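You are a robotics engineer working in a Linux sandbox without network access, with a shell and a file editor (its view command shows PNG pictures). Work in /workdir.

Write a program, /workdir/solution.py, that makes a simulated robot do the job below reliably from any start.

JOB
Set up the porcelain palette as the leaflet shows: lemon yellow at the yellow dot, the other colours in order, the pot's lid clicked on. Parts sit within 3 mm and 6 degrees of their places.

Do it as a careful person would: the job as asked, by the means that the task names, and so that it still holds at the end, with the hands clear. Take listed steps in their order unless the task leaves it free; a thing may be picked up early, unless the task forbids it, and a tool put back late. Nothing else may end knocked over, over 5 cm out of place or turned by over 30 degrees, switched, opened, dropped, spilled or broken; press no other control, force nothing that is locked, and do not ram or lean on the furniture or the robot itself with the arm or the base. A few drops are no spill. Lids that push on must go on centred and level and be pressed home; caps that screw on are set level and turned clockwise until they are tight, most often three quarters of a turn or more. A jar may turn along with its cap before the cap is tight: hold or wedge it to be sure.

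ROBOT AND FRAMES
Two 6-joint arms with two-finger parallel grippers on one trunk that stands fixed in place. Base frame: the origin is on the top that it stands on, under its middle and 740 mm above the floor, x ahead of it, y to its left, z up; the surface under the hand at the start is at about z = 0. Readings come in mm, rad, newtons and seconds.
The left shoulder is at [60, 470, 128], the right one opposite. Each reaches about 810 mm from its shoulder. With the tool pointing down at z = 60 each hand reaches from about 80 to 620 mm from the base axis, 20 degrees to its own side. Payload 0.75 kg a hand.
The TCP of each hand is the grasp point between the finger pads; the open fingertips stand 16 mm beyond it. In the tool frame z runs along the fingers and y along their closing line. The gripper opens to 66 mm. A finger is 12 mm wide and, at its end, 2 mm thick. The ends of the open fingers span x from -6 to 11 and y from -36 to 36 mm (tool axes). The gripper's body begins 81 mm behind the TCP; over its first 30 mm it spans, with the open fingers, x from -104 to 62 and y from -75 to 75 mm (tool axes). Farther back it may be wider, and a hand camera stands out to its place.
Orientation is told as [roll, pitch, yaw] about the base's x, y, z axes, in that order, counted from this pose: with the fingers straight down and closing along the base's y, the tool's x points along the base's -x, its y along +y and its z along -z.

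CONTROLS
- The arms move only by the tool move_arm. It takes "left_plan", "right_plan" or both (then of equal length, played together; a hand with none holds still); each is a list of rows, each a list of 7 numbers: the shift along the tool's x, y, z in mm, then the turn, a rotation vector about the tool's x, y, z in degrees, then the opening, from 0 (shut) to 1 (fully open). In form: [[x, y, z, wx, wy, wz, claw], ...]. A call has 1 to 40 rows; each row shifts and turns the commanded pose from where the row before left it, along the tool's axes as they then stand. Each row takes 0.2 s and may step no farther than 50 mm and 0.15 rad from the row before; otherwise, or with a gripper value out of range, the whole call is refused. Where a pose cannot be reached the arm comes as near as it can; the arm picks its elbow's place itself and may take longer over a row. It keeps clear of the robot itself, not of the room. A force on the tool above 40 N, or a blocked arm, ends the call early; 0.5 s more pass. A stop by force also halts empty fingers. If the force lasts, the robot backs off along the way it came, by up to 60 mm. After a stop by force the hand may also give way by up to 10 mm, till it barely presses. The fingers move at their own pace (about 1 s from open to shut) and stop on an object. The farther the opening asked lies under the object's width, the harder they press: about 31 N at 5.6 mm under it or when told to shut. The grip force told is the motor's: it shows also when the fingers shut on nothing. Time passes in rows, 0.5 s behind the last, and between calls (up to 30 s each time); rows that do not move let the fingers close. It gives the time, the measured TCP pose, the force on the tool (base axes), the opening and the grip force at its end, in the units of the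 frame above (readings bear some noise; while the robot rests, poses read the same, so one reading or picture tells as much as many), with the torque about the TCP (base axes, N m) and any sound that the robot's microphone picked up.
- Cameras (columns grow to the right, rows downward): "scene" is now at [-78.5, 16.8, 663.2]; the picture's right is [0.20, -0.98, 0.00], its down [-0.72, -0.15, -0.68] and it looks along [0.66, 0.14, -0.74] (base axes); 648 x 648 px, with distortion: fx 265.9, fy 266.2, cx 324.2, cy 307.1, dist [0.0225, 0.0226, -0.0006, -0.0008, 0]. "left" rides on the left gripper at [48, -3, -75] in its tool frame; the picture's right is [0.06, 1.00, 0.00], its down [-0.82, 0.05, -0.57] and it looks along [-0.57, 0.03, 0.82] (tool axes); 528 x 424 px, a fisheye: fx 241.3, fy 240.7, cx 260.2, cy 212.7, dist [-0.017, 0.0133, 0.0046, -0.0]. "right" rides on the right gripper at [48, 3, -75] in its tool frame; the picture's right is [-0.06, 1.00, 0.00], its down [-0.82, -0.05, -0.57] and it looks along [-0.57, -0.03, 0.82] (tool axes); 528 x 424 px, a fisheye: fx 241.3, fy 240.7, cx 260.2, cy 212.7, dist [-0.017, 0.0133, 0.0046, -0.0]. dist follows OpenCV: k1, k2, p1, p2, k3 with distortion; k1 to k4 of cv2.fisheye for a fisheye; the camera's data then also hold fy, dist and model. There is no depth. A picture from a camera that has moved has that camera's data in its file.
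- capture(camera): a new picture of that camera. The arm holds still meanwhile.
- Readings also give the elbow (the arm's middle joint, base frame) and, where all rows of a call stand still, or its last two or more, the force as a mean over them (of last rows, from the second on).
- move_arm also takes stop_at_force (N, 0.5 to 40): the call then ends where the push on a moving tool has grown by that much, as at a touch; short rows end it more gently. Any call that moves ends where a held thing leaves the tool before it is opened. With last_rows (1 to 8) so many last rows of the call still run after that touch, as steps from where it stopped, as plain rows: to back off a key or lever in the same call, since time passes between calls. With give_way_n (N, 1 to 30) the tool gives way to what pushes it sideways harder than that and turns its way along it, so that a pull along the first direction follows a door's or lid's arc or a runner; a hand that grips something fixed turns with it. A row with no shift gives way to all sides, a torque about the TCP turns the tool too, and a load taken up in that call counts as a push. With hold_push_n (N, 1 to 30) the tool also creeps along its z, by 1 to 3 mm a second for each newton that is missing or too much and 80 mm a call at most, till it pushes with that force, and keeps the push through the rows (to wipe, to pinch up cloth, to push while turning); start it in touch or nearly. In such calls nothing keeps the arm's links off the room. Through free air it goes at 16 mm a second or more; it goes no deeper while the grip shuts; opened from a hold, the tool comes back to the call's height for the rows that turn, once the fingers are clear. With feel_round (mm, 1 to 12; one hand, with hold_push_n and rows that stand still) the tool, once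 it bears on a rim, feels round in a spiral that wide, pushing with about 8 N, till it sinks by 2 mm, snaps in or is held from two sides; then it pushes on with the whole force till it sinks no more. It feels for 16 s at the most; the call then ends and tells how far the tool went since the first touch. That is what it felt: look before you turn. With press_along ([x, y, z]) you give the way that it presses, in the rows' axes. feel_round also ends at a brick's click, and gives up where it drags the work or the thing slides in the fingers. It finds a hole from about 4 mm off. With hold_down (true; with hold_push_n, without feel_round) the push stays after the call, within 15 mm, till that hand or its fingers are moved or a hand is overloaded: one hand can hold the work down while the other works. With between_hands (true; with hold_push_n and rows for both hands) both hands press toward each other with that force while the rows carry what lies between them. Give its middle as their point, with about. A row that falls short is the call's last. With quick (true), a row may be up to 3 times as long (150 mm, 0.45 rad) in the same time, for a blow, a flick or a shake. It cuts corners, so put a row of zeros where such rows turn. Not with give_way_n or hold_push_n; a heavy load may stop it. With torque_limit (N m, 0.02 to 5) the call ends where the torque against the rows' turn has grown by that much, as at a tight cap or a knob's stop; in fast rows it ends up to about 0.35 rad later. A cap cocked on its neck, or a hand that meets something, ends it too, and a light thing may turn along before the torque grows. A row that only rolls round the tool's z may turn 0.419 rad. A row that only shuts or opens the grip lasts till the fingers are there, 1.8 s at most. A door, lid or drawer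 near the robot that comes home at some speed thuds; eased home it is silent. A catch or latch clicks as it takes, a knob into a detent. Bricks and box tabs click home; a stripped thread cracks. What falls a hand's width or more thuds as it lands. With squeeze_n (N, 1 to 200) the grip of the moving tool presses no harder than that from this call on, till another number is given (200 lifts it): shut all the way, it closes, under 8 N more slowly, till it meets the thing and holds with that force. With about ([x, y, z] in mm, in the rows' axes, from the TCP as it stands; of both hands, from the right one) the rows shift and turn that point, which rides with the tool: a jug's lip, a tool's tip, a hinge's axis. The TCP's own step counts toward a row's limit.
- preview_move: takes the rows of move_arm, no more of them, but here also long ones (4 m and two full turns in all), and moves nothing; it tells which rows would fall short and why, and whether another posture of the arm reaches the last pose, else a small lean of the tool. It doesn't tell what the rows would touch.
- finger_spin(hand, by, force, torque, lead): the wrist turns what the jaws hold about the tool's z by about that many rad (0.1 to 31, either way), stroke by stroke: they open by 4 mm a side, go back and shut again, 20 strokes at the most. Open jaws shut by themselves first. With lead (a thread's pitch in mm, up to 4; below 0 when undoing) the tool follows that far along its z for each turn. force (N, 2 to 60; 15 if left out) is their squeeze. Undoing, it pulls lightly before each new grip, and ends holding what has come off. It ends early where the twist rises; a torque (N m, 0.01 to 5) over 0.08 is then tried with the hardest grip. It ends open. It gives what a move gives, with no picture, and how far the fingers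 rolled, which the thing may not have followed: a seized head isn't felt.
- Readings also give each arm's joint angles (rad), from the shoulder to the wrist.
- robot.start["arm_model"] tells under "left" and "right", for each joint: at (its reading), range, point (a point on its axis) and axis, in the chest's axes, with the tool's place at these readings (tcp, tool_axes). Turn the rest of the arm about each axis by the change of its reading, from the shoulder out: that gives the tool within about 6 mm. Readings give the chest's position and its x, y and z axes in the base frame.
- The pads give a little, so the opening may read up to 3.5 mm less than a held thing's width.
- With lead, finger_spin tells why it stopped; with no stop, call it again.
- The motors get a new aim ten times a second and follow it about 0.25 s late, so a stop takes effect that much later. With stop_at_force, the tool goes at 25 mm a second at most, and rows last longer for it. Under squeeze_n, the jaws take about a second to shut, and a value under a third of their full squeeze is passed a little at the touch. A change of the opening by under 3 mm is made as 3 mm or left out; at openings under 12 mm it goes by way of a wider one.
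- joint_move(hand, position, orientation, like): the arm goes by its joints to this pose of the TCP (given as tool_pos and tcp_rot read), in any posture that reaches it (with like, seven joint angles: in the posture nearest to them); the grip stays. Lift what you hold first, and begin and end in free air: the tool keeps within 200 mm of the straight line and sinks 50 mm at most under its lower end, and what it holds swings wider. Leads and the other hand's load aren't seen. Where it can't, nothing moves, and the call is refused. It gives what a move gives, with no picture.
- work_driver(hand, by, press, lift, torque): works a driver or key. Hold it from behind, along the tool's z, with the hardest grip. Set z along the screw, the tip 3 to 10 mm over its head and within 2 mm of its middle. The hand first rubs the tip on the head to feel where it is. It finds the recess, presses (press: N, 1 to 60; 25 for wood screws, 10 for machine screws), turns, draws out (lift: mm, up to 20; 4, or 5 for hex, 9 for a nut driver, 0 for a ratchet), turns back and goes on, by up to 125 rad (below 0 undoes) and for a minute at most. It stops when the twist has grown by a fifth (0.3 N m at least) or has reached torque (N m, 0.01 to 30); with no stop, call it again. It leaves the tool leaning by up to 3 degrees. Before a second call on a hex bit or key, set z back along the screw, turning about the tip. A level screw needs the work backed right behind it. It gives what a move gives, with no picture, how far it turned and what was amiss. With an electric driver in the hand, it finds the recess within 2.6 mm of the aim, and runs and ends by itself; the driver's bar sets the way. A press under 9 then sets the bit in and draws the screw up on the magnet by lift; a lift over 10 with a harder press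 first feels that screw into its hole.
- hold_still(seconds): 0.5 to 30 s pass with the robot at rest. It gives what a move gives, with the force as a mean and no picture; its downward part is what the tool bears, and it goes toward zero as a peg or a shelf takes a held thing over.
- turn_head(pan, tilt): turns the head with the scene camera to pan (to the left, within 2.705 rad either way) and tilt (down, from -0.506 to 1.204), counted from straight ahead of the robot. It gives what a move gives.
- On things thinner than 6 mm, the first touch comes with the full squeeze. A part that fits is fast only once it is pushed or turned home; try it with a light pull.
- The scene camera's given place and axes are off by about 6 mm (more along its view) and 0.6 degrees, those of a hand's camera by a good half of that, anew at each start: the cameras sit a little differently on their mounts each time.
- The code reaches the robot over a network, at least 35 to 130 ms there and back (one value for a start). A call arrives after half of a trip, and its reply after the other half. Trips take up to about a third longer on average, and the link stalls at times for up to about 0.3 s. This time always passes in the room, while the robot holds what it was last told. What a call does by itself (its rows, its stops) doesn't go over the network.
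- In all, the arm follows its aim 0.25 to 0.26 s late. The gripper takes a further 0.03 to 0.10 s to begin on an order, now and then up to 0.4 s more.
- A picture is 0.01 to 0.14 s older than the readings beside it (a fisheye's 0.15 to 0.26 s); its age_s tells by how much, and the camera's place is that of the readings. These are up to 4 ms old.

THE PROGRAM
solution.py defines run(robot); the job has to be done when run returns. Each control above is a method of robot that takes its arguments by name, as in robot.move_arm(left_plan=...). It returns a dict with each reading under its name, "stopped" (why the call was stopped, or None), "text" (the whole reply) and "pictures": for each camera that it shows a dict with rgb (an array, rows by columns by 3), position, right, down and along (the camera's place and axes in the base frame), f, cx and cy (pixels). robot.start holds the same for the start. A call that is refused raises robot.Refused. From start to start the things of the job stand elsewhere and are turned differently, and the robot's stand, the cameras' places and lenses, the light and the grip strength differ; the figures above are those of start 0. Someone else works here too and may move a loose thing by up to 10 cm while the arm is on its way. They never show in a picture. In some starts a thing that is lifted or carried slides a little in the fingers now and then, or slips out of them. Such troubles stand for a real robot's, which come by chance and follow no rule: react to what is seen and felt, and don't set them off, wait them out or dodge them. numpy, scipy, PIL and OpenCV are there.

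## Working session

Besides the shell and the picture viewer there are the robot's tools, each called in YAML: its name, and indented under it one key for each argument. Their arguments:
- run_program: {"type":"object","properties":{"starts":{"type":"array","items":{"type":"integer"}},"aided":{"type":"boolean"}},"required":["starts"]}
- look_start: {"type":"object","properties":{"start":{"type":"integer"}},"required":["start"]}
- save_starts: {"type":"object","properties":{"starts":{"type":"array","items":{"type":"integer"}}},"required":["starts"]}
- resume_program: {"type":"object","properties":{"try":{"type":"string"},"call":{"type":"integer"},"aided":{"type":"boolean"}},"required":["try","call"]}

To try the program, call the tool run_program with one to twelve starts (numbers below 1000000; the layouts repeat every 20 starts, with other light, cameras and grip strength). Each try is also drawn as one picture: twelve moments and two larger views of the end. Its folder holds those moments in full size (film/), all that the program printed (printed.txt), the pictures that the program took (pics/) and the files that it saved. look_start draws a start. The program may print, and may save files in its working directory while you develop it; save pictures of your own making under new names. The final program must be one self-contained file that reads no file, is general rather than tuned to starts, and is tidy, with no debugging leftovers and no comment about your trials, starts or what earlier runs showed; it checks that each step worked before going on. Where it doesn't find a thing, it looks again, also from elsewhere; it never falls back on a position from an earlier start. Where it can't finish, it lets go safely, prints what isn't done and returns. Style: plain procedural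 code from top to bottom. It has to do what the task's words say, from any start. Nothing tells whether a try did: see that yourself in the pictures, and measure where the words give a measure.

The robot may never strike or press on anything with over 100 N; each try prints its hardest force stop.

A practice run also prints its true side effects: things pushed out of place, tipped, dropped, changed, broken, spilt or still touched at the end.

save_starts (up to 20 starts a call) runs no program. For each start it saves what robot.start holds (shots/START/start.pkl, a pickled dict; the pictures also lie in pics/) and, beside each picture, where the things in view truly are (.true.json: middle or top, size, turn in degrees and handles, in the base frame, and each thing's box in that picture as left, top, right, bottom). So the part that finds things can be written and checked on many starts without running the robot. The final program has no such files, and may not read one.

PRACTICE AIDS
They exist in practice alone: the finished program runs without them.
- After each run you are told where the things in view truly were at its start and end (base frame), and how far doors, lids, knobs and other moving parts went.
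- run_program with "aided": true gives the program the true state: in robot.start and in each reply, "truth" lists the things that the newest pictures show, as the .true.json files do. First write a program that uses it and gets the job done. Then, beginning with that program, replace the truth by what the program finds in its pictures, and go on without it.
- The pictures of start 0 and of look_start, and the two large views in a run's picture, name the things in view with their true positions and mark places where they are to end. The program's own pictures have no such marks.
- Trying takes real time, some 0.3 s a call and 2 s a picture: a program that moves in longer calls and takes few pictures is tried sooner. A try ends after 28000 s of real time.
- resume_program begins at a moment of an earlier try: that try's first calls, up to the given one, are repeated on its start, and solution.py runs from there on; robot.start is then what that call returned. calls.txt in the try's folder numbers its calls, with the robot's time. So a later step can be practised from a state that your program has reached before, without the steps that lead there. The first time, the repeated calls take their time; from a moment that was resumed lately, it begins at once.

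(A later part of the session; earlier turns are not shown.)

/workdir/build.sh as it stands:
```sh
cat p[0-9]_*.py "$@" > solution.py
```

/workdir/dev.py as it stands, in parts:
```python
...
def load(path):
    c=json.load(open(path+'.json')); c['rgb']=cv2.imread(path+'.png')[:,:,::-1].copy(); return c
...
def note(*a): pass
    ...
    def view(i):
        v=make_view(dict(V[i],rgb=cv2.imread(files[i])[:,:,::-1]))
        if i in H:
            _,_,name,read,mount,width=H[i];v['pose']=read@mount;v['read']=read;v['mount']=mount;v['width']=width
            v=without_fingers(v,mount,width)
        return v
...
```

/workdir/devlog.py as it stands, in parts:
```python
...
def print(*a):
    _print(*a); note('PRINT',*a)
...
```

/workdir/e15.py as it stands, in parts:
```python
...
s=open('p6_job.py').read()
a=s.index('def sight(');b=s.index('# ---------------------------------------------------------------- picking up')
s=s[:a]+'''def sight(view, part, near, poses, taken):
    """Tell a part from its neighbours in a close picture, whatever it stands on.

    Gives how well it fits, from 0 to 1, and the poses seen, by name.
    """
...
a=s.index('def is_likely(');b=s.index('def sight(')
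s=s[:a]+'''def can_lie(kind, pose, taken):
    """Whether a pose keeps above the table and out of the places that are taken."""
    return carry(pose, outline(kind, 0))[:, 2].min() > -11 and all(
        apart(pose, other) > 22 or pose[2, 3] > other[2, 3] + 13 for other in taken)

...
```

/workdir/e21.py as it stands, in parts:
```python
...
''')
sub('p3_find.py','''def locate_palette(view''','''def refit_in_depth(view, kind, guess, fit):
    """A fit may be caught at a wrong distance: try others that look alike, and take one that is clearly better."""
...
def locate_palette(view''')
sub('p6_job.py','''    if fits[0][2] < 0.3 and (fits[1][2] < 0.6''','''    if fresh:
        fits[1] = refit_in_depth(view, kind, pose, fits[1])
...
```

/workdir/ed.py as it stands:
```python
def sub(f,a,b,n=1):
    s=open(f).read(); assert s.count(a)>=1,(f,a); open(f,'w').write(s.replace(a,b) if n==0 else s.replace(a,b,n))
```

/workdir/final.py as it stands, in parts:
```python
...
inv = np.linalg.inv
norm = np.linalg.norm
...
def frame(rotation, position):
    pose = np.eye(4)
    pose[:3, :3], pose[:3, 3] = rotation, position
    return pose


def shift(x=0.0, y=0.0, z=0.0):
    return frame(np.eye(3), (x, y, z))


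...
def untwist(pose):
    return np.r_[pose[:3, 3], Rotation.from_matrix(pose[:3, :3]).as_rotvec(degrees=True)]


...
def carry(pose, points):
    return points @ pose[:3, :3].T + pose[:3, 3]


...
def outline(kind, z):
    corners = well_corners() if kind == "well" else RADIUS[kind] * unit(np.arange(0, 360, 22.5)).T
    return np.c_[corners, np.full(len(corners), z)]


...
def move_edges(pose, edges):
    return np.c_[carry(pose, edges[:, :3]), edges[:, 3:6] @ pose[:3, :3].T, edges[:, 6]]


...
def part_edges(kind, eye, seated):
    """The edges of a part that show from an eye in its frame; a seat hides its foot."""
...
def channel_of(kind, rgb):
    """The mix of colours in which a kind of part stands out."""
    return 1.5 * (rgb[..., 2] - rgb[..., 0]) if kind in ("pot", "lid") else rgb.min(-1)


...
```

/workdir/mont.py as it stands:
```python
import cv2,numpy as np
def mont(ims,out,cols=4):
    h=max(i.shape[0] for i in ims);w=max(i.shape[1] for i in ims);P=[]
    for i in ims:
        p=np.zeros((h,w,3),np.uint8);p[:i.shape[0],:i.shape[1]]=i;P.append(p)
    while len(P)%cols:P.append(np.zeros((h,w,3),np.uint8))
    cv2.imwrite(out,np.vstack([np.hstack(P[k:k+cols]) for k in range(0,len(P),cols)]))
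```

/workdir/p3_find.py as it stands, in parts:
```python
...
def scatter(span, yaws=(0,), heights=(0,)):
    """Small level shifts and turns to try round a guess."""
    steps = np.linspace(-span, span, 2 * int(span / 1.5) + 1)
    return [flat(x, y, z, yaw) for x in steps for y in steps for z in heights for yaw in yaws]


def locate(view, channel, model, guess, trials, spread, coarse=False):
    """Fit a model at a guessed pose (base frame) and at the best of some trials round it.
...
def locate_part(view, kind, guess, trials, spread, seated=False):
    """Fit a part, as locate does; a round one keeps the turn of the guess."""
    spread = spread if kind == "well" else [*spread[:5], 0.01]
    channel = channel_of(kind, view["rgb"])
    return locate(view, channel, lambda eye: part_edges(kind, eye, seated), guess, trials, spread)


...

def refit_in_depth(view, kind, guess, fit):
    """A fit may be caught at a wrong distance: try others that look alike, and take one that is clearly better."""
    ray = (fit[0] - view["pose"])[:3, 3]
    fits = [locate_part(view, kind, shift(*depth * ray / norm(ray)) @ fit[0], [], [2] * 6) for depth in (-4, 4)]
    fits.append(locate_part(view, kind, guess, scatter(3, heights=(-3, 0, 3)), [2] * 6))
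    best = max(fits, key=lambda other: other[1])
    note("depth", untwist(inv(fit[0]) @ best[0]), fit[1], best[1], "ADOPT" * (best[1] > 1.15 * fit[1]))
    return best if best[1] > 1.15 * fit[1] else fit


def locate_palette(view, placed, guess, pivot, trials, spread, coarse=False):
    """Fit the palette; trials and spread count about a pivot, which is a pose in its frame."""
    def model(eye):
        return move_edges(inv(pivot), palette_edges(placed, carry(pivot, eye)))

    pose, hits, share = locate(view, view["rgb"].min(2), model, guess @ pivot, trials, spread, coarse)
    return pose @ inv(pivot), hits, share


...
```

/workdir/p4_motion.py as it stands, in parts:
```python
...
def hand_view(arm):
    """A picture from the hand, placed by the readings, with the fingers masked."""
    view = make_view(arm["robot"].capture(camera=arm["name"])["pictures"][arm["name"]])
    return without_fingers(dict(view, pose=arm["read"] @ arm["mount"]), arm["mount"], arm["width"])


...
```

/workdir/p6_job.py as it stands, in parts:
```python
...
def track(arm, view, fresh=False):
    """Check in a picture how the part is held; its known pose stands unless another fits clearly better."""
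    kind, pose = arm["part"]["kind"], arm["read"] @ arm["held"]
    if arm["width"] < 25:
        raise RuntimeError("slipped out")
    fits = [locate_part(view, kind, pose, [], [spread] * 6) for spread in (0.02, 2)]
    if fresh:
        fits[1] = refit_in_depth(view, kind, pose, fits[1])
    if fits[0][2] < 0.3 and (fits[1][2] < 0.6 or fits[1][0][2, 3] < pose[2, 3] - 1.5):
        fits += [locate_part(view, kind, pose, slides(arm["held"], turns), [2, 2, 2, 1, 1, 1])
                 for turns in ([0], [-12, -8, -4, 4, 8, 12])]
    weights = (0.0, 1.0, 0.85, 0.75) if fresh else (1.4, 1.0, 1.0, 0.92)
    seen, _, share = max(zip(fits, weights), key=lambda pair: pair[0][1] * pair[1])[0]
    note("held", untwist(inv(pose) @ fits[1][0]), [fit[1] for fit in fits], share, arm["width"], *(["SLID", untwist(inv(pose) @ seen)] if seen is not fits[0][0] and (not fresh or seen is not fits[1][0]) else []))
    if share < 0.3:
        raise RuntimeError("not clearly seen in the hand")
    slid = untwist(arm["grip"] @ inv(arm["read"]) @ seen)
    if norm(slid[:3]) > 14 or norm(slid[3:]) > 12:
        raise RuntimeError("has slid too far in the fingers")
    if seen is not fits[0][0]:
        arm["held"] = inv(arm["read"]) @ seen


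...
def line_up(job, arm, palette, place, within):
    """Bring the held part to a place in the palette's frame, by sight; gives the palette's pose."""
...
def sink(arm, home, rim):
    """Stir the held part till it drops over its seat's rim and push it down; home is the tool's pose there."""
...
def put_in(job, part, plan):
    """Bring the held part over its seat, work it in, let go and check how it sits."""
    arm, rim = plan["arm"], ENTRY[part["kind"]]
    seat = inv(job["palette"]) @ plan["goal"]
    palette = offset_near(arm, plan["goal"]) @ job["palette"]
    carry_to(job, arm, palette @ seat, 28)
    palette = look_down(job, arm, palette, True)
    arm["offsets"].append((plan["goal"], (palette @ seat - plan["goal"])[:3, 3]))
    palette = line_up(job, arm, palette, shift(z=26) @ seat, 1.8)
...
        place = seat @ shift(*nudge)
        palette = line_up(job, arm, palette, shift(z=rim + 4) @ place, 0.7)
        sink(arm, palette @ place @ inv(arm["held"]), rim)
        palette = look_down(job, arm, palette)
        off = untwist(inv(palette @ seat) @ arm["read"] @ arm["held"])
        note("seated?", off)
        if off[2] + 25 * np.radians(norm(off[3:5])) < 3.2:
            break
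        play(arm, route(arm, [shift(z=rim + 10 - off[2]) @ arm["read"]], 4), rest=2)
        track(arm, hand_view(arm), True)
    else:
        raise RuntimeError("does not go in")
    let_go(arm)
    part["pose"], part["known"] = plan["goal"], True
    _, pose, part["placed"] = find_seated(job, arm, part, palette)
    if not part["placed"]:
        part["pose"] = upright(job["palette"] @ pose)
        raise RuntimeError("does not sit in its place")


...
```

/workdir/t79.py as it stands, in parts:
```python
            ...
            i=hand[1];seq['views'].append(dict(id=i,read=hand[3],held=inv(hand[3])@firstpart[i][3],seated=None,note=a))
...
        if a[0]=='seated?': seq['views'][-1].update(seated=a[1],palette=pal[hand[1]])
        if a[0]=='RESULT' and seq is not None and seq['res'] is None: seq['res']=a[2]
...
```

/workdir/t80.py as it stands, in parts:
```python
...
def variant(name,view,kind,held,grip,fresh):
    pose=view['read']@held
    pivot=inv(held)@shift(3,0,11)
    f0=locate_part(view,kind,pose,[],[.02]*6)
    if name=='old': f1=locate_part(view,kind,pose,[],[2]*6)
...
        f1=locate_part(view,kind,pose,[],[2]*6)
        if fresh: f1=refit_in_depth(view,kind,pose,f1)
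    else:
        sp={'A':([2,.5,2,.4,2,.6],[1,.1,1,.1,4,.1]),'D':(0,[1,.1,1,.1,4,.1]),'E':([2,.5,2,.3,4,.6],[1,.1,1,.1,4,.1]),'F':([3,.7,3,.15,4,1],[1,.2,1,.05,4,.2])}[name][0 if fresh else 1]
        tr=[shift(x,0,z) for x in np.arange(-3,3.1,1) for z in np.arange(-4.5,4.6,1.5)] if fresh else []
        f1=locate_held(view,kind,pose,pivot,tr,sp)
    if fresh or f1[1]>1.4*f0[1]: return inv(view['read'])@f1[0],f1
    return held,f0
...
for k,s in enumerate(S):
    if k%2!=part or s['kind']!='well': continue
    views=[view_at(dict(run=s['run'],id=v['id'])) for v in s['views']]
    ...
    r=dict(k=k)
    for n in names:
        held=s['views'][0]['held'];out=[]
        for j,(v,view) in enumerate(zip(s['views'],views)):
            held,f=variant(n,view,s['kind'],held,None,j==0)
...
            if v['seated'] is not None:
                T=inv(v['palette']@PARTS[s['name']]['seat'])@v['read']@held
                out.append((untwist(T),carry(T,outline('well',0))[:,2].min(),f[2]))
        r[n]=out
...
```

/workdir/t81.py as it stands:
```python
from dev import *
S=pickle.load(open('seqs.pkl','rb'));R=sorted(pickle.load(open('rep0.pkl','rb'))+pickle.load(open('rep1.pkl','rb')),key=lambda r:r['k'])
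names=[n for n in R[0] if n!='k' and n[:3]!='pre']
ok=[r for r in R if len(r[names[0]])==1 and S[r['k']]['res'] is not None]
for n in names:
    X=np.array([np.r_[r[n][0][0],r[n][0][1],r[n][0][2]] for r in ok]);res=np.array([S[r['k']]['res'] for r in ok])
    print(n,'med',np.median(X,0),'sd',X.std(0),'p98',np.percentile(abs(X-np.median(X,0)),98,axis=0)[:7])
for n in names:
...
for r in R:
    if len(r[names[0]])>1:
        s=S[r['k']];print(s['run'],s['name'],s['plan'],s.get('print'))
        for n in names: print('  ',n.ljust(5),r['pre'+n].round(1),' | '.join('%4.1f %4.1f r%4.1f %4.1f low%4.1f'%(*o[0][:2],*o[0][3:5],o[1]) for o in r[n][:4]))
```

```bash
cd /workdir && python - <<'E'
from ed import sub
sub('t79.py',"        if a[0]=='seated?':","        if a[0]=='off': seq['views'][-1].update(off=a[1],palette=pal[hand[1]])\n        if a[0]=='seated?':")
sub('t80.py',"""    elif name=='depth':""","""    elif name=='depth' or name=='D' and fresh:""")
sub('t80.py',"""'B':([2,.3,2,.2,1,.3],[.7,.05,.7,.05,4,.05]),'C':([2,1,2,.7,1,1],[.5,.2,.5,.2,4,.2])}""","""'D':(0,[1,.1,1,.1,4,.1]),'E':([2,.5,2,.3,4,.6],[1,.1,1,.1,4,.1]),'F':([3,.7,3,.15,4,1],[1,.2,1,.05,4,.2])}""")
sub('t80.py',"""            if v['seated'] is not None:
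""","""            if 'off' in v and not out: r['pre'+n]=untwist(inv(v['palette']@PARTS[s['name']]['seat'])@v['read']@held)
            if v['seated'] is not None:
""")
sub('t81.py',"if n!='k']","if n!='k' and n[:3]!='pre']")
sub('t81.py',"for r in R:\n    if len","""for n in names:
    X=np.array([r['pre'+n] for r in ok]);print('pre',n,np.median(X,0),X.std(0),np.percentile(abs(X),95,axis=0))
for r in R:
    if len""")
sub('t81.py',"n.ljust(5),","n.ljust(5),r['pre'+n].round(1),")
sub('t81.py',"for o in r[n]))","for o in r[n][:4]))")
E
python t79.py && time (python t80.py 0 depth,A,D,E,F & python t80.py 1 depth,A,D,E,F; wait); python t81.py
```

```text
529 3269
Counter({('well', 1): 344, ('cup', 1): 113, ('pot', 1): 26, ('lid', 1): 24, ('well', 6): 8, ('cup', 2): 4, ('pot', 2): 3, ('lid', 2): 2, ('well', 3): 2, ('well', 2): 2, ('cup', 3): 1})
depth med [-0.04  0.12  0.39  0.05  0.03  0.04  0.28  0.81] sd [0.9  0.5  0.79 0.32 0.75 0.23 0.76 0.12] p98 [1.91 1.11 1.94 0.89 1.66 0.58 2.02]
A med [-0.11  0.09  0.48  0.05 -0.06  0.04  0.19  0.82] sd [1.06 0.46 0.79 0.48 1.38 0.34 0.66 0.13] p98 [2.52 1.   1.92 1.17 4.14 0.7  1.73]
D med [-0.06  0.09  0.44  0.05  0.03  0.04  0.29  0.81] sd [1.02 0.47 0.87 0.19 1.24 0.23 0.73 0.12] p98 [2.23 0.99 2.02 0.55 3.18 0.59 1.96]
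E med [-0.11  0.1   0.53  0.06 -0.    0.04  0.19  0.82] sd [1.1  0.47 0.82 0.49 1.5  0.34 0.68 0.13] p98 [2.72 1.04 2.06 1.24 4.45 0.72 1.61]
F med [-0.03  0.07  0.56  0.07 -0.03  0.04  0.23  0.81] sd [1.15 0.47 0.89 0.51 1.51 0.31 0.75 0.13] p98 [2.83 0.98 1.95 1.22 4.8  0.7  1.71]
pre depth [ 0.01  0.07  8.97  0.03 -0.    0.01] [0.71 0.53 1.22 0.2  0.72 0.2 ] [ 0.97  0.9  10.71  0.34  0.41  0.37]
pre A [ 0.01  0.08  9.06  0.02 -0.04 -0.02] [0.91 0.53 1.28 0.49 1.24 0.36] [ 1.62  0.99 11.29  0.85  1.98  0.57]
pre D [0.   0.05 9.   0.02 0.   0.01] [0.84 0.52 1.29 0.2  1.12 0.19] [ 1.4   0.95 10.93  0.41  1.53  0.35]
pre E [-0.02  0.06  9.13  0.04  0.01 -0.02] [0.95 0.54 1.31 0.5  1.38 0.35] [ 1.8   1.   11.17  0.91  2.25  0.57]
pre F [ 0.03  0.04  9.08  0.04 -0.03 -0.02] [0.95 0.54 1.32 0.52 1.37 0.3 ] [ 1.86  0.97 11.39  0.94  2.21  0.56]
027_start10 ochre ('left', np.float64(0.01), True, array([ 0., 10.,  0.])) ochre: does not go in
   depth [-0.   0.7  8.3  1.1  0.1  0.4]  1.9 -0.8 r 1.5 -0.7 low 4.8 |  1.1 -1.1 r 0.3  0.3 low 4.7 |  2.0 -1.3 r 0.3  0.4 low 4.8 | -1.2 -1.0 r 0.4  0.3 low 4.4
   A     [ 0.1  0.5  8.3 -0.3 -0.6  0. ]  2.4 -1.4 r-0.5 -2.2 low 3.8 |  1.6 -1.7 r-1.7 -1.3 low 3.0 |  2.6 -1.9 r-1.8 -1.1 low 3.1 | -0.6 -1.7 r-1.7 -1.3 low 2.7
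   D     [-0.   0.7  8.3  1.1  0.1  0.4]  2.2 -1.1 r 0.8 -1.4 low 4.5 |  1.4 -1.4 r-0.4 -0.5 low 4.1 |  2.4 -1.6 r-0.4 -0.3 low 4.2 | -0.8 -1.4 r-0.3 -0.4 low 3.8
   E     [ 0.6  0.6  7.8 -0.3 -1.9  0. ]  2.8 -1.2 r-0.6 -3.3 low 3.1 |  2.0 -1.6 r-1.8 -2.4 low 2.2 |  3.0 -1.7 r-1.8 -2.2 low 2.4 | -0.2 -1.5 r-1.7 -2.3 low 1.9
   F     [ 0.8  0.7  7.5 -0.3 -2.   0. ]  3.1 -1.2 r-0.6 -3.9 low 2.6 |  2.3 -1.5 r-1.8 -3.0 low 1.8 |  3.2 -1.6 r-1.8 -2.8 low 1.9 |  0.0 -1.4 r-1.7 -3.0 low 1.5
028_start18 sap green ('left', np.float64(1.03), True, array([ -15.69,   -0.  , -179.32])) None
   depth [-0.5 -0.6 11.1  0.   0.1  0. ]  0.8 -1.9 r 0.9  1.0 low 6.1 | -2.7 -0.8 r 0.9 -1.9 low 6.0 |  1.3 -1.0 r-0.3 -1.5 low-0.4
   A     [-1.7 -0.  10.1 -0.8  1.9  0.1] -2.5 -1.3 r-0.5  5.8 low 1.2 | -4.5 -0.9 r-1.4  0.5 low 4.3 | -0.5 -1.2 r-2.1  2.5 low-2.8
   D     [-2.3  0.   9.5 -0.4  2.4 -0.3] -2.5 -1.2 r-0.2  5.6 low 1.5 | -4.2 -0.8 r-1.1 -0.0 low 4.7 | -0.3 -1.1 r-1.8  1.9 low-2.3
   E     [-1.4 -0.1 10.3 -0.7  1.4  0. ] -2.2 -1.4 r-0.5  5.4 low 1.7 | -4.1 -1.0 r-1.4 -0.0 low 4.8 | -0.2 -1.3 r-2.1  2.0 low-2.2
   F     [-1.1 -0.3 10.5 -0.7  0.9 -0.1] -1.5 -1.6 r-0.5  4.3 low 2.7 | -3.4 -1.1 r-1.4 -0.9 low 5.0 |  1.0 -1.4 r-2.0 -1.3 low-1.3
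029_start19 turquoise ('left', np.float64(3.7), True, array([  0., -10.,   0.])) None
   depth [-4.8 -2.2 16.2 -1.4  0.8 -1.3] -6.1 -3.2 r-1.2  0.4 low 8.2 | -1.7 -2.0 r-0.1 -1.3 low 3.3
   A     [-5.1 -0.6 17.1  0.   0.  -0. ] -6.5 -1.6 r 0.2 -0.3 low 9.6 | -2.1 -0.5 r 1.3 -2.0 low 3.8
   D     [-5.2 -0.6 17.1 -0.1 -0.  -0.1] -6.5 -1.6 r 0.1 -0.4 low 9.7 | -2.1 -0.5 r 1.2 -2.1 low 3.9
   E     [-5.2 -0.6 17.2  0.   0.  -0. ] -6.5 -1.6 r 0.2 -0.3 low 9.7 | -2.2 -0.5 r 1.3 -2.0 low 3.9
   F     [-5.2 -0.6 17.1  0.   0.1 -0. ] -6.5 -1.6 r 0.2 -0.3 low 9.7 | -2.1 -0.5 r 1.3 -2.0 low 3.8
030_start17 orange ('right', 0.1099171740645821, True, (0, 10)) orange: does not go in
   depth [ 0.2 -0.4  8.4 -0.1  0.   0.2] -0.8 -1.4 r-0.0  0.0 low 6.2 |  2.8 -0.9 r 0.0  0.1 low 6.0 |  3.1 -0.7 r 0.8 -1.9 low 4.6 |  2.2 -0.5 r 0.1 -0.2 low 4.7
   A     [ 1.5 -0.5  7.6 -2.5 -4.3  0.3]  1.3 -1.5 r-2.4 -6.2 low 1.6 |  4.8 -1.0 r-2.4 -6.2 low 1.3 |  4.3 -1.2 r-2.2 -6.4 low 1.0 |  4.0 -0.9 r-2.8 -5.7 low 0.4
   D     [ 0.2 -0.4  8.4 -0.1  0.   0.2] -0.8 -1.4 r-0.0  0.0 low 6.2 |  2.8 -0.9 r 0.0  0.1 low 6.0 |  2.8 -1.1 r 0.2 -1.2 low 5.0 |  2.0 -0.9 r-0.5  0.5 low 4.5
   E     [ 2.1 -0.6  7.  -2.5 -5.7  0.3]  1.0 -1.6 r-2.4 -5.7 low 1.4 |  4.6 -1.1 r-2.4 -5.7 low 1.1 |  4.7 -1.3 r-2.2 -6.9 low 0.6 |  3.8 -1.0 r-2.8 -5.2 low 0.5
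   F     [ 1.9 -0.6  7.2 -2.5 -5.4  0.3]  0.9 -1.6 r-2.4 -5.3 low 1.7 |  5.2 -1.1 r-2.4 -6.9 low 0.9 |  4.6 -1.3 r-2.2 -7.1 low 0.6 |  3.8 -1.1 r-2.9 -5.4 low 0.5
030_start17 orange ('right', 0.22463804716417063, True, (0, 10)) orange: does not go in
   depth [ 1.8  0.1  9.   0.6 -2.7  0. ]  3.2 -0.9 r 0.6 -3.0 low 3.4 |  0.7 -0.5 r 0.9 -3.0 low 2.9 |  2.6 -0.6 r 0.3 -3.5 low 2.9 |  0.4 -0.8 r 0.1 -2.8 low 2.6
   A     [ 1.1 -0.8  9.6 -2.3 -0.7 -0.3]  2.4 -1.8 r-2.3 -1.0 low 3.6 | -0.0 -1.4 r-2.0 -1.0 low 3.2 |  2.4 -1.7 r-2.1 -2.7 low 2.5 | -0.3 -1.7 r-2.2 -1.1 low 2.4
   D     [ 1.8  0.1  9.   0.6 -2.7  0. ]  3.2 -0.9 r 0.6 -3.0 low 3.4 |  1.3 -0.5 r 0.9 -4.2 low 2.4 |  2.8 -0.9 r 0.8 -4.0 low 2.4 |  0.1 -0.7 r 0.7 -1.8 low 3.2
   E     [ 2.3 -0.5  9.1 -2.4 -4.6 -0.2]  3.6 -1.6 r-2.3 -4.8 low 1.4 |  1.2 -1.2 r-2.1 -4.8 low 1.0 |  3.2 -1.5 r-2.2 -5.3 low 1.0 |  0.5 -1.4 r-2.2 -3.7 low 0.8
   F     [ 2.3 -0.6  9.  -2.4 -4.6 -0.2]  3.7 -1.6 r-2.4 -4.9 low 1.2 |  1.2 -1.2 r-2.1 -4.9 low 0.8 |  3.3 -1.4 r-2.3 -5.7 low 0.7 |  0.7 -1.4 r-2.3 -4.2 low 0.6
030_start17 orange ('right', 0.24204234913064848, True, (0, 10)) None
   depth [ 0.7 -0.4  9.8  0.1 -0.2  0.1] -2.3 -0.9 r 0.3 -0.1 low 3.5 | -1.4 -0.9 r 0.4 -0.3 low 3.0 | -1.1 -0.5 r 0.1 -0.7 low 2.1
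   A     [ 0.1 -1.1  9.5 -3.3  1.3  0.6] -2.9 -1.7 r-3.1  1.3 low 1.3 | -2.0 -1.6 r-3.0  1.1 low 1.2 | -1.7 -1.4 r-3.2  0.8 low 0.8
   D     [ 0.7 -0.4  9.8  0.1 -0.2  0.1] -2.3 -0.9 r 0.3 -0.1 low 3.5 | -1.4 -0.9 r 0.4 -0.3 low 3.0 | -1.5 -0.7 r 0.2  0.6 low 2.5
   E     [ 1.8 -0.9  9.4 -3.3 -3.8  0.3] -1.2 -1.4 r-3.2 -3.7 low 0.2 | -0.3 -1.4 r-3.0 -3.9 low-0.2 | -0.5 -1.2 r-3.3 -2.9 low-0.6
   F     [ 2.  -0.9  9.2 -3.4 -4.4  0.1] -1.0 -1.4 r-3.3 -4.3 low-0.4 |  0.5 -1.2 r-3.2 -5.5 low-1.3 |  0.2 -1.1 r-3.4 -5.4 low-1.9
030_start17 slate grey ('right', 0.4397632947125416, True, (180, 0)) None
   depth [ 0.4 -0.5  8.8  0.1  0.   0.1] -1.4 -0.7 r 0.9  1.5 low 5.9 | -1.4 -0.7 r-0.1 -0.0 low 6.1 |  1.7 -0.8 r-0.2 -0.0 low 4.7 | -1.9 -1.4 r 0.9  1.8 low 5.5
   A     [-0.1 -0.4  8.4 -0.9  1.1  0.8] -2.4 -0.7 r-1.1  3.8 low 3.8 | -2.5 -0.7 r-2.1  2.3 low 3.6 |  0.7 -0.8 r-2.2  2.3 low 2.2 | -3.0 -1.9 r-2.2  4.3 low 2.5
   D     [ 0.4 -0.5  8.8  0.1  0.   0.1] -1.6 -0.7 r-0.1  2.1 low 5.6 | -1.7 -0.7 r-1.1  0.5 low 5.5 |  1.5 -0.8 r-1.2  0.5 low 4.1 | -1.5 -2.0 r-1.2  0.5 low 4.9
   E     [-0.7 -0.3  7.7 -0.9  2.1  0.7] -2.9 -0.6 r-1.1  4.6 low 3.0 | -2.9 -0.6 r-2.1  3.0 low 2.9 |  0.2 -0.7 r-2.2  3.0 low 1.4 | -3.4 -1.8 r-2.2  5.0 low 1.9
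   F     [-0.5 -0.4  7.9 -0.9  1.8  0.5] -2.7 -0.6 r-1.1  4.2 low 3.3 | -2.7 -0.6 r-2.1  2.7 low 3.2 |  0.4 -0.7 r-2.1  2.7 low 1.8 | -3.3 -1.8 r-2.2  4.9 low 2.1
032_start23 turquoise ('left', 2.7050616057843255, True, (180, 10)) None
   depth [ 0.7 -0.6  9.7 -0.1  0.  -0.2]  2.2 -1.6 r 0.3  0.3 low 3.8 | -0.3 -2.0 r-1.7 11.2 low-2.3
   A     [-1.2 -0.1  7.2 -1.1 -4.5 -2.4]  0.1 -0.9 r-0.7 -4.5 low-2.5 | -3.0 -0.4 r-0.4 -1.7 low-2.3
   D     [ 0.7 -0.6  9.7 -0.1  0.  -0.2]  2.1 -1.4 r 0.2  0.0 low 2.2 | -1.6 -0.8 r 0.7 12.0 low-5.0
   E     [-0.6 -0.4  7.9 -1.1 -6.1 -2.3]  0.8 -1.2 r-0.8 -6.1 low-2.4 | -2.9 -0.7 r-0.3  4.7 low-3.1
   F     [ 0.7  0.2 10.3 -1.3 -8.  -1.7]  2.0 -0.6 r-1.0 -8.0 low-1.0 | -2.0 -0.2 r-0.5 -2.5 low-1.6
032_start26 rose ('left', 0.007632353784757573, True, (0, 10)) rose: does not go in
   depth [2.8 1.3 6.6 0.5 1.7 0.3]  2.3  0.6 r 2.0  0.8 low 4.4 |  1.3  0.2 r 0.7 -0.3 low 3.7 |  4.6 -0.0 r 0.4 -0.2 low 4.9 | -0.7 -0.1 r 0.3 -0.0 low 4.6
   A     [ 2.9  1.2  6.6 -0.1  1.5 -0.1]  3.3  0.4 r-0.3 -1.8 low 3.7 |  2.3  0.0 r-1.5 -2.8 low 1.4 |  6.4 -0.2 r-2.9 -5.0 low 0.4 |  1.2 -0.3 r-2.9 -4.8 low 0.1
   D     [2.8 1.3 6.6 0.5 1.7 0.3]  3.2  0.5 r 0.3 -1.4 low 4.1 |  2.8  0.1 r-1.0 -4.9 low 1.1 |  6.2 -0.1 r-2.3 -4.1 low 1.2 |  0.9 -0.2 r-2.3 -4.0 low 0.8
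   E     [ 3.1  1.2  6.2 -0.1  1.  -0. ]  3.5  0.5 r-0.3 -2.2 low 3.3 |  3.2  0.1 r-1.5 -5.9 low 0.2 |  6.6 -0.2 r-2.9 -5.1 low 0.2 |  1.3 -0.2 r-2.9 -5.0 low-0.1
   F     [ 3.2  1.2  6.2 -0.1  0.9  0. ]  3.6  0.5 r-0.3 -2.3 low 3.2 |  3.2  0.0 r-1.5 -5.8 low 0.3 |  6.5 -0.2 r-2.8 -5.1 low 0.3 |  1.3 -0.3 r-2.9 -4.9 low-0.1
036_start50 orange ('left', 1.257696741517005, True, (0, 10)) orange: does not go in
   depth [1.7 0.4 6.8 0.4 1.1 0.2]  3.5 -0.7 r 1.8 -1.1 low 4.7 | -0.5 -0.0 r 0.6 -0.1 low 4.6 |  4.0 -0.0 r 0.3 -0.4 low 5.1 |  2.9 -0.1 r 0.4 -0.4 low 4.9
   A     [ 2.1  0.4  6.5 -0.3  0.2  0. ]  5.7 -0.4 r-0.2 -7.2 low 1.2 |  1.7  0.3 r-1.5 -6.2 low 0.1 |  6.1  0.2 r-1.8 -6.4 low 0.4 |  5.1  0.2 r-1.7 -6.4 low 0.2
   D     [1.7 0.4 6.8 0.4 1.1 0.2]  5.2 -0.3 r 0.5 -5.7 low 2.3 |  1.2  0.3 r-0.7 -4.8 low 1.3 |  5.7  0.3 r-1.0 -5.0 low 1.5 |  4.6  0.2 r-1.0 -5.0 low 1.4
   E     [ 1.9  0.3  6.7 -0.3  0.6  0. ]  5.5 -0.4 r-0.2 -6.6 low 1.5 |  1.5  0.2 r-1.5 -5.7 low 0.5 |  5.9  0.2 r-1.8 -5.9 low 0.7 |  4.9  0.1 r-1.7 -5.9 low 0.6
   F     [ 2.1  0.3  6.4 -0.3  0.3  0. ]  5.6 -0.4 r-0.3 -6.9 low 1.3 |  1.6  0.2 r-1.5 -6.0 low 0.2 |  6.1  0.2 r-1.8 -6.2 low 0.5 |  5.0  0.1 r-1.7 -6.2 low 0.3
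037_start17 violet ('right', 0.38607946389768677, True, (180, -10)) violet: does not go in
   depth [-1.3 -0.9  9.1 -0.3  0.   0.3]  3.1 -1.1 r 1.2  0.5 low 3.2 |  2.5 -0.9 r 0.8  1.8 low 5.4 |  3.6  6.9 r-0.3 -1.9 low 6.8 |  1.5 -0.6 r-0.3  1.4 low 1.9
   A     [-2.2 -0.7  8.3 -0.8  1.   0.6]  1.4 -1.0 r-0.3  2.3 low 1.3 | -0.5 -0.6 r-1.8  5.6 low 0.7 |  3.0  6.3 r-3.3 -1.1 low 5.3 |  0.8 -1.2 r-3.3  2.2 low-0.3
   D     [-1.3 -0.9  9.1 -0.3  0.   0.3]  2.4 -1.2 r 0.2  1.2 low 2.9 |  0.6 -0.8 r-1.3  4.1 low 2.3 |  4.2  6.2 r-2.8 -2.2 low 6.1 |  2.1 -1.4 r-2.8  1.1 low 1.4
   E     [-2.2 -0.7  8.4 -0.8  1.   0.6]  1.4 -1.0 r-0.3  2.3 low 1.4 | -0.5 -0.6 r-1.8  5.5 low 0.8 |  3.1  6.3 r-3.3 -1.2 low 5.3 |  0.9 -1.2 r-3.3  2.2 low-0.2
   F     [-2.2 -0.7  8.3 -0.8  1.1  0.6]  1.3 -1.0 r-0.3  2.4 low 1.2 | -0.6 -0.7 r-1.8  5.6 low 0.6 |  2.9  6.3 r-3.4 -0.9 low 5.2 |  0.7 -1.2 r-3.3  2.4 low-0.5
037_start50 sap green ('left', 1.7560660029955573, True, (180, 0)) sap green: does not go in
   depth [ 0.5  0.2  7.7  0.1  0.  -0. ] -0.0 -1.7 r 2.7  1.4 low 5.0 |  0.7 -1.7 r-1.1  0.6 low 5.4 | -0.2 -0.4 r-0.3  0.9 low 6.4 | -0.6 -1.1 r-0.8  1.4 low 5.7
   A     [0.5 0.4 7.8 0.1 0.3 0.2] -2.3 -1.4 r 0.3  5.6 low 2.4 | -1.5 -1.5 r-3.5  4.9 low 0.7 | -2.5 -0.7 r-4.5  5.1 low 0.1 | -2.9 -1.5 r-5.0  5.5 low-0.6
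   D     [ 0.5  0.2  7.7  0.1  0.  -0. ] -2.1 -1.6 r 0.3  5.1 low 2.7 | -1.3 -1.7 r-3.5  4.3 low 1.1 | -2.3 -0.9 r-4.5  4.6 low 0.5 | -3.0 -1.6 r-5.0  5.5 low 0.2
   E     [ 0.7  0.4  8.   0.1 -0.   0.2] -2.1 -1.5 r 0.3  5.3 low 2.7 | -1.3 -1.5 r-3.5  4.5 low 1.1 | -2.3 -0.7 r-4.4  4.8 low 0.4 | -3.2 -1.5 r-4.9  6.1 low-0.2
   F     [ 1.   0.3  8.3  0.2 -0.6  0.1] -1.6 -1.7 r 0.4  4.4 low 3.5 | -0.9 -1.7 r-3.4  3.6 low 1.9 | -1.8 -0.9 r-4.4  3.9 low 1.2 | -2.7 -1.7 r-4.9  5.2 low 0.8
real	5m35.310s
user	10m3.882s
sys	0m3.567s
```

```bash
cd /workdir && cat > t82.py <<'E'
from dev import *
S=pickle.load(open('seqs.pkl','rb'));R=sorted(pickle.load(open('rep0.pkl','rb'))+pickle.load(open('rep1.pkl','rb')),key=lambda r:r['k'])
ok=[r for r in R if len(r['A'])==1 and S[r['k']]['res'] is not None]
for r in ok:
    s=S[r['k']]
    if abs(r['preE'][4]-r['predepth'][4])>2.2 or abs(r['preE'][0]-r['predepth'][0])>1.5:
        print(s['run'],s['name'][:7].ljust(7),str(s['plan'][3])[:12],'res z %.1f'%s['res'][2],' | '.join('%s pre x%4.1f ry%4.1f end x%4.1f ry%4.1f low%4.1f s%.2f'%(n[0],r['pre'+n][0],r['pre'+n][4],r[n][0][0][0],r[n][0][0][4],r[n][0][1],r[n][0][2]) for n in ('depth','A','E')))
E
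python t82.py
```

```text
027_start10 ochre   [ 0. 10.  0. res z 0.1 d pre x 0.1 ry 0.5 end x-0.1 ry 0.5 low-0.1 s0.98 | A pre x-2.1 ry 4.8 end x-2.3 ry 4.8 low 1.3 s0.79 | E pre x-2.0 ry 4.5 end x-2.1 ry 4.5 low 1.2 s0.79
028_start15 lemon y [  -0.   -0. res z 0.3 d pre x 0.8 ry-0.2 end x 0.3 ry-0.3 low-0.2 s0.61 | A pre x 1.4 ry-1.3 end x 1.4 ry-2.7 low-0.7 s0.61 | E pre x 2.4 ry-2.9 end x 2.2 ry-3.9 low-0.1 s0.65
028_start17 ultrama [ 0. 10.  0. res z -0.2 d pre x 0.3 ry 0.2 end x 1.2 ry 0.0 low 0.1 s0.71 | A pre x-1.3 ry 0.7 end x 0.7 ry-0.8 low 1.3 s0.37 | E pre x-1.2 ry 1.3 end x-0.3 ry 1.2 low 0.6 s0.28
029_start16 sap gre [  -0.   -0. res z -0.5 d pre x-0.1 ry 0.1 end x 1.1 ry-0.1 low 0.6 s0.75 | A pre x 0.5 ry-0.8 end x 1.7 ry-1.1 low 0.8 s0.72 | E pre x 1.6 ry-2.5 end x 2.8 ry-2.7 low 1.7 s0.78
029_start16 burnt s [ 0. 10.  0. res z 0.4 d pre x-0.1 ry-0.2 end x-0.0 ry 0.2 low 0.5 s0.63 | A pre x-1.6 ry 2.4 end x-1.5 ry 2.8 low 1.4 s0.62 | E pre x-1.5 ry 2.2 end x-1.4 ry 2.6 low 1.4 s0.65
029_start16 slate g [ -15.69   - res z 0.0 d pre x 0.8 ry-1.4 end x 0.9 ry-1.2 low 1.6 s0.82 | A pre x 2.6 ry-3.6 end x 2.8 ry-3.4 low 2.9 s0.90 | E pre x 2.6 ry-3.6 end x 2.8 ry-3.4 low 2.9 s0.90
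029_start19 lamp bl [  -0.   -0. res z 0.1 d pre x 3.3 ry-2.2 end x-0.5 ry-0.7 low 0.2 s0.91 | A pre x 4.9 ry-4.1 end x 0.1 ry-1.4 low 1.1 s0.89 | E pre x 5.5 ry-4.9 end x 0.5 ry-1.9 low 1.3 s0.88
030_start16 ultrama (0, 10) res z -0.2 d pre x-0.4 ry 0.4 end x-0.8 ry-0.2 low 3.1 s0.63 | A pre x-1.7 ry 3.5 end x-2.0 ry 2.9 low 0.2 s0.71 | E pre x-1.7 ry 3.5 end x-2.0 ry 3.0 low 0.2 s0.69
030_start16 burnt s (0, 10) res z -0.3 d pre x-0.1 ry 0.1 end x 0.4 ry 0.2 low 0.1 s0.80 | A pre x-2.5 ry 5.1 end x-2.0 ry 5.2 low 0.9 s0.81 | E pre x-2.6 ry 5.1 end x-2.0 ry 5.3 low 1.0 s0.83
031_start24 lemon y (180, -28) res z 0.4 d pre x-0.2 ry-0.4 end x 1.9 ry 0.3 low 0.2 s0.54 | A pre x-1.0 ry 0.0 end x 1.1 ry 0.8 low-0.4 s0.53 | E pre x-1.7 ry 0.4 end x 0.4 ry 1.1 low-0.9 s0.52
032_start22 rose    (0, -10) res z 1.5 d pre x-5.4 ry 3.4 end x-4.1 ry 3.0 low 6.6 s0.61 | A pre x-3.9 ry 3.6 end x-2.8 ry 4.6 low 0.6 s0.67 | E pre x-3.6 ry 3.3 end x-2.4 ry 4.1 low 0.2 s0.67
032_start23 lemon y (180, 10) res z 0.1 d pre x 0.2 ry 0.0 end x 1.2 ry-0.1 low 0.8 s0.66 | A pre x 0.9 ry-1.5 end x 1.9 ry-1.6 low 0.2 s0.70 | E pre x-1.3 ry 4.6 end x-0.4 ry 4.4 low 0.3 s0.67
032_start23 burnt s (0, 10) res z -0.3 d pre x-4.0 ry10.8 end x-2.3 ry 9.9 low 2.1 s0.80 | A pre x-5.5 ry14.4 end x-4.1 ry14.3 low 2.1 s0.51 | E pre x-5.4 ry14.2 end x-4.0 ry14.1 low 2.0 s0.49
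032_start23 lamp bl (0, 0) res z 0.1 d pre x-0.4 ry 0.2 end x-0.2 ry-0.0 low 0.1 s0.63 | A pre x 1.0 ry-3.3 end x 1.1 ry-3.4 low-2.2 s0.37 | E pre x 1.5 ry-4.4 end x 1.7 ry-4.6 low-2.9 s0.36
032_start25 lemon y (0, 10) res z -0.1 d pre x-0.2 ry 0.1 end x 0.3 ry 0.1 low-0.3 s0.78 | A pre x-1.3 ry 2.7 end x-0.8 ry 2.7 low-0.1 s0.71 | E pre x-1.3 ry 2.8 end x-0.8 ry 2.8 low-0.1 s0.71
032_start25 violet  (0, -20) res z -0.1 d pre x 5.4 ry 3.6 end x 5.4 ry 3.2 low-2.5 s0.29 | A pre x 4.9 ry 3.2 end x 4.6 ry 4.5 low-2.5 s0.26 | E pre x 3.7 ry 6.1 end x 3.8 ry 5.7 low-3.1 s0.19
032_start25 sap gre (180, -10) res z 0.4 d pre x-1.1 ry 0.2 end x 1.1 ry-0.2 low-0.1 s0.71 | A pre x 0.4 ry-1.4 end x 2.5 ry-1.8 low 0.7 s0.70 | E pre x 0.8 ry-1.9 end x 2.9 ry-2.2 low 0.9 s0.71
032_start26 turquoi (180, -20) res z 4.1 d pre x-0.2 ry-0.0 end x 1.6 ry-2.0 low-3.3 s0.67 | A pre x 3.1 ry-4.7 end x 5.1 ry-5.4 low-1.7 s0.64 | E pre x 4.5 ry-5.6 end x 6.5 ry-5.8 low-1.1 s0.49
034_start41 sap gre (180, -10) res z -0.3 d pre x 1.3 ry 1.7 end x 2.1 ry 1.6 low 3.3 s0.67 | A pre x 2.2 ry-2.5 end x 3.1 ry-2.5 low 0.6 s0.79 | E pre x 2.3 ry-2.6 end x 3.2 ry-2.6 low 0.6 s0.79
034_start41 burnt s (0, 20) res z -0.5 d pre x 0.0 ry-0.0 end x 0.1 ry 0.2 low 2.1 s0.60 | A pre x-2.3 ry 6.1 end x-2.2 ry 6.3 low-0.9 s0.67 | E pre x-2.4 ry 6.4 end x-2.3 ry 6.6 low-0.9 s0.64
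```

```bash
cd /workdir && cat > e22.py <<'E'
from ed import sub
import re
s=open('p3_find.py').read()
a=s.index('def refit_in_depth');b=s.index('def locate_palette(view')
s=s[:a]+'''def locate_gripped(view, kind, guess):
    """Fit a part that has just been gripped; distances that look alike are tried too, and taken if clearly better."""
    fit = locate_part(view, kind, guess, [], [2] * 6)
    ray = (fit[0] - view["pose"])[:3, 3]
    fits = [locate_part(view, kind, shift(*depth * ray / norm(ray)) @ fit[0], [], [2] * 6) for depth in (-4, 4)]
    fits.append(locate_part(view, kind, guess, scatter(3, heights=(-3, 0, 3)), [2] * 6))
    best = max(fits, key=lambda other: other[1])
    note("depth", untwist(inv(fit[0]) @ best[0]), fit[1], best[1], "ADOPT" * (best[1] > 1.15 * fit[1]))
    return best if best[1] > 1.15 * fit[1] else fit


def locate_pinched(view, kind, guess, pinch):
    """Fit a held part, which can only slide along the pads and swing between them; pinch is their pose in its frame."""
    def model(eye):
        return move_edges(inv(pinch), part_edges(kind, carry(pinch, eye), False))

    pose, hits, share = locate(view, channel_of(kind, view["rgb"]), model, guess @ pinch, [], [1, 0.1, 1, 0.1, 4, 0.1])
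    return pose @ inv(pinch), hits, share


'''+s[b:]
open('p3_find.py','w').write(s)
sub('p6_job.py','''    fits = [locate_part(view, kind, pose, [], [spread] * 6) for spread in (0.02, 2)]
    if fresh:
        fits[1] = refit_in_depth(view, kind, pose, fits[1])
''','''    pinch = inv(arm["held"]) @ shift(3, 0, 11)
    fits = [locate_part(view, kind, pose, [], [0.02] * 6),
            locate_gripped(view, kind, pose) if fresh else locate_pinched(view, kind, pose, pinch)]
''')
sub('p6_job.py','''    for nudge in ((0, 0), (0, 0), (0, 1.6), (0, -1.6), (-1.6, 0), (1.6, 0)):
        place = seat @ shift(*nudge)
        palette = line_up(job, arm, palette, shift(z=rim + 4) @ place, 0.7)
        sink(arm, palette @ place @ inv(arm["held"]), rim)
''','''    for _ in range(4):
        palette = line_up(job, arm, palette, shift(z=rim + 4) @ seat, 0.7)
        sink(arm, palette @ seat @ inv(arm["held"]), rim)
''')
sub('p6_job.py','''4), rest=2)
        track(arm, hand_view(arm), True)
''','''4))
''')
E
python e22.py && python mkfinal.py && python - <<'E'
from ed import sub
sub('t80.py',"s['kind']!='well'","s['kind']=='well'")
sub('t80.py',"if fresh: f1=refit_in_depth(view,kind,pose,f1)","if fresh: f1=locate_gripped(view,kind,pose)")
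sub('t80.py',"outline('well',0)","outline(s['kind'],0)")
E
time (python t80.py 0 old,depth,D & python t80.py 1 old,depth,D; wait); cat > t83.py <<'E'
from dev import *
S=pickle.load(open('seqs.pkl','rb'));R=sorted(pickle.load(open('rep0.pkl','rb'))+pickle.load(open('rep1.pkl','rb')),key=lambda r:r['k'])
names=['old','depth','D']
for kind in ('cup','pot','lid'):
  ok=[r for r in R if S[r['k']]['kind']==kind and S[r['k']]['res'] is not None]
  for n in names:
    X=np.array([[norm(r[n][-1][0][:2]),r[n][-1][0][2],norm(r[n][-1][0][3:5]),r[n][-1][1],r[n][-1][2]] for r in ok])
    print(kind,len(ok),n.ljust(5),'xy,z,tilt,low,share med',np.median(X,0),'p95',np.percentile(X,95,axis=0),'p5',np.percentile(X,5,axis=0)[3:])
E
python t83.py
```

```text
unused top set()
1399 lines; no docstring: ['frame', 'is_free']
cup 118 old   xy,z,tilt,low,share med [ 0.8   0.17  0.43 -0.02  0.67] p95 [1.79 2.01 2.87 1.86 0.83] p5 [-1.47  0.47]
cup 118 depth xy,z,tilt,low,share med [ 0.8   0.16  0.43 -0.08  0.67] p95 [1.73 2.01 2.87 1.86 0.83] p5 [-1.47  0.48]
cup 118 D     xy,z,tilt,low,share med [ 0.81  0.09  0.44 -0.14  0.66] p95 [1.95 1.98 3.73 1.75 0.83] p5 [-1.54  0.46]
pot 29 old   xy,z,tilt,low,share med [0.77 0.34 0.36 0.28 0.62] p95 [2.44 2.14 2.46 1.9  0.86] p5 [-1.76  0.47]
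pot 29 depth xy,z,tilt,low,share med [0.77 0.38 0.36 0.28 0.62] p95 [1.86 2.14 2.36 1.9  0.86] p5 [-1.76  0.47]
pot 29 D     xy,z,tilt,low,share med [0.77 0.38 0.3  0.28 0.6 ] p95 [1.45 1.36 2.79 1.18 0.81] p5 [-1.76  0.42]
lid 25 old   xy,z,tilt,low,share med [1.9  0.3  0.31 0.01 0.68] p95 [2.5  1.27 1.83 0.74 0.88] p5 [-1.13  0.44]
lid 25 depth xy,z,tilt,low,share med [1.9  0.3  0.31 0.01 0.68] p95 [2.5  1.27 1.83 0.74 0.88] p5 [-1.13  0.44]
lid 25 D     xy,z,tilt,low,share med [ 1.91  0.17  0.33 -0.16  0.63] p95 [2.31 1.05 3.55 0.64 0.85] p5 [-1.25  0.43]
real	1m47.387s
user	2m57.494s
sys	0m1.944s
```

```bash
cd /workdir && sh build.sh devlog.py
```

```text
(no output)
```

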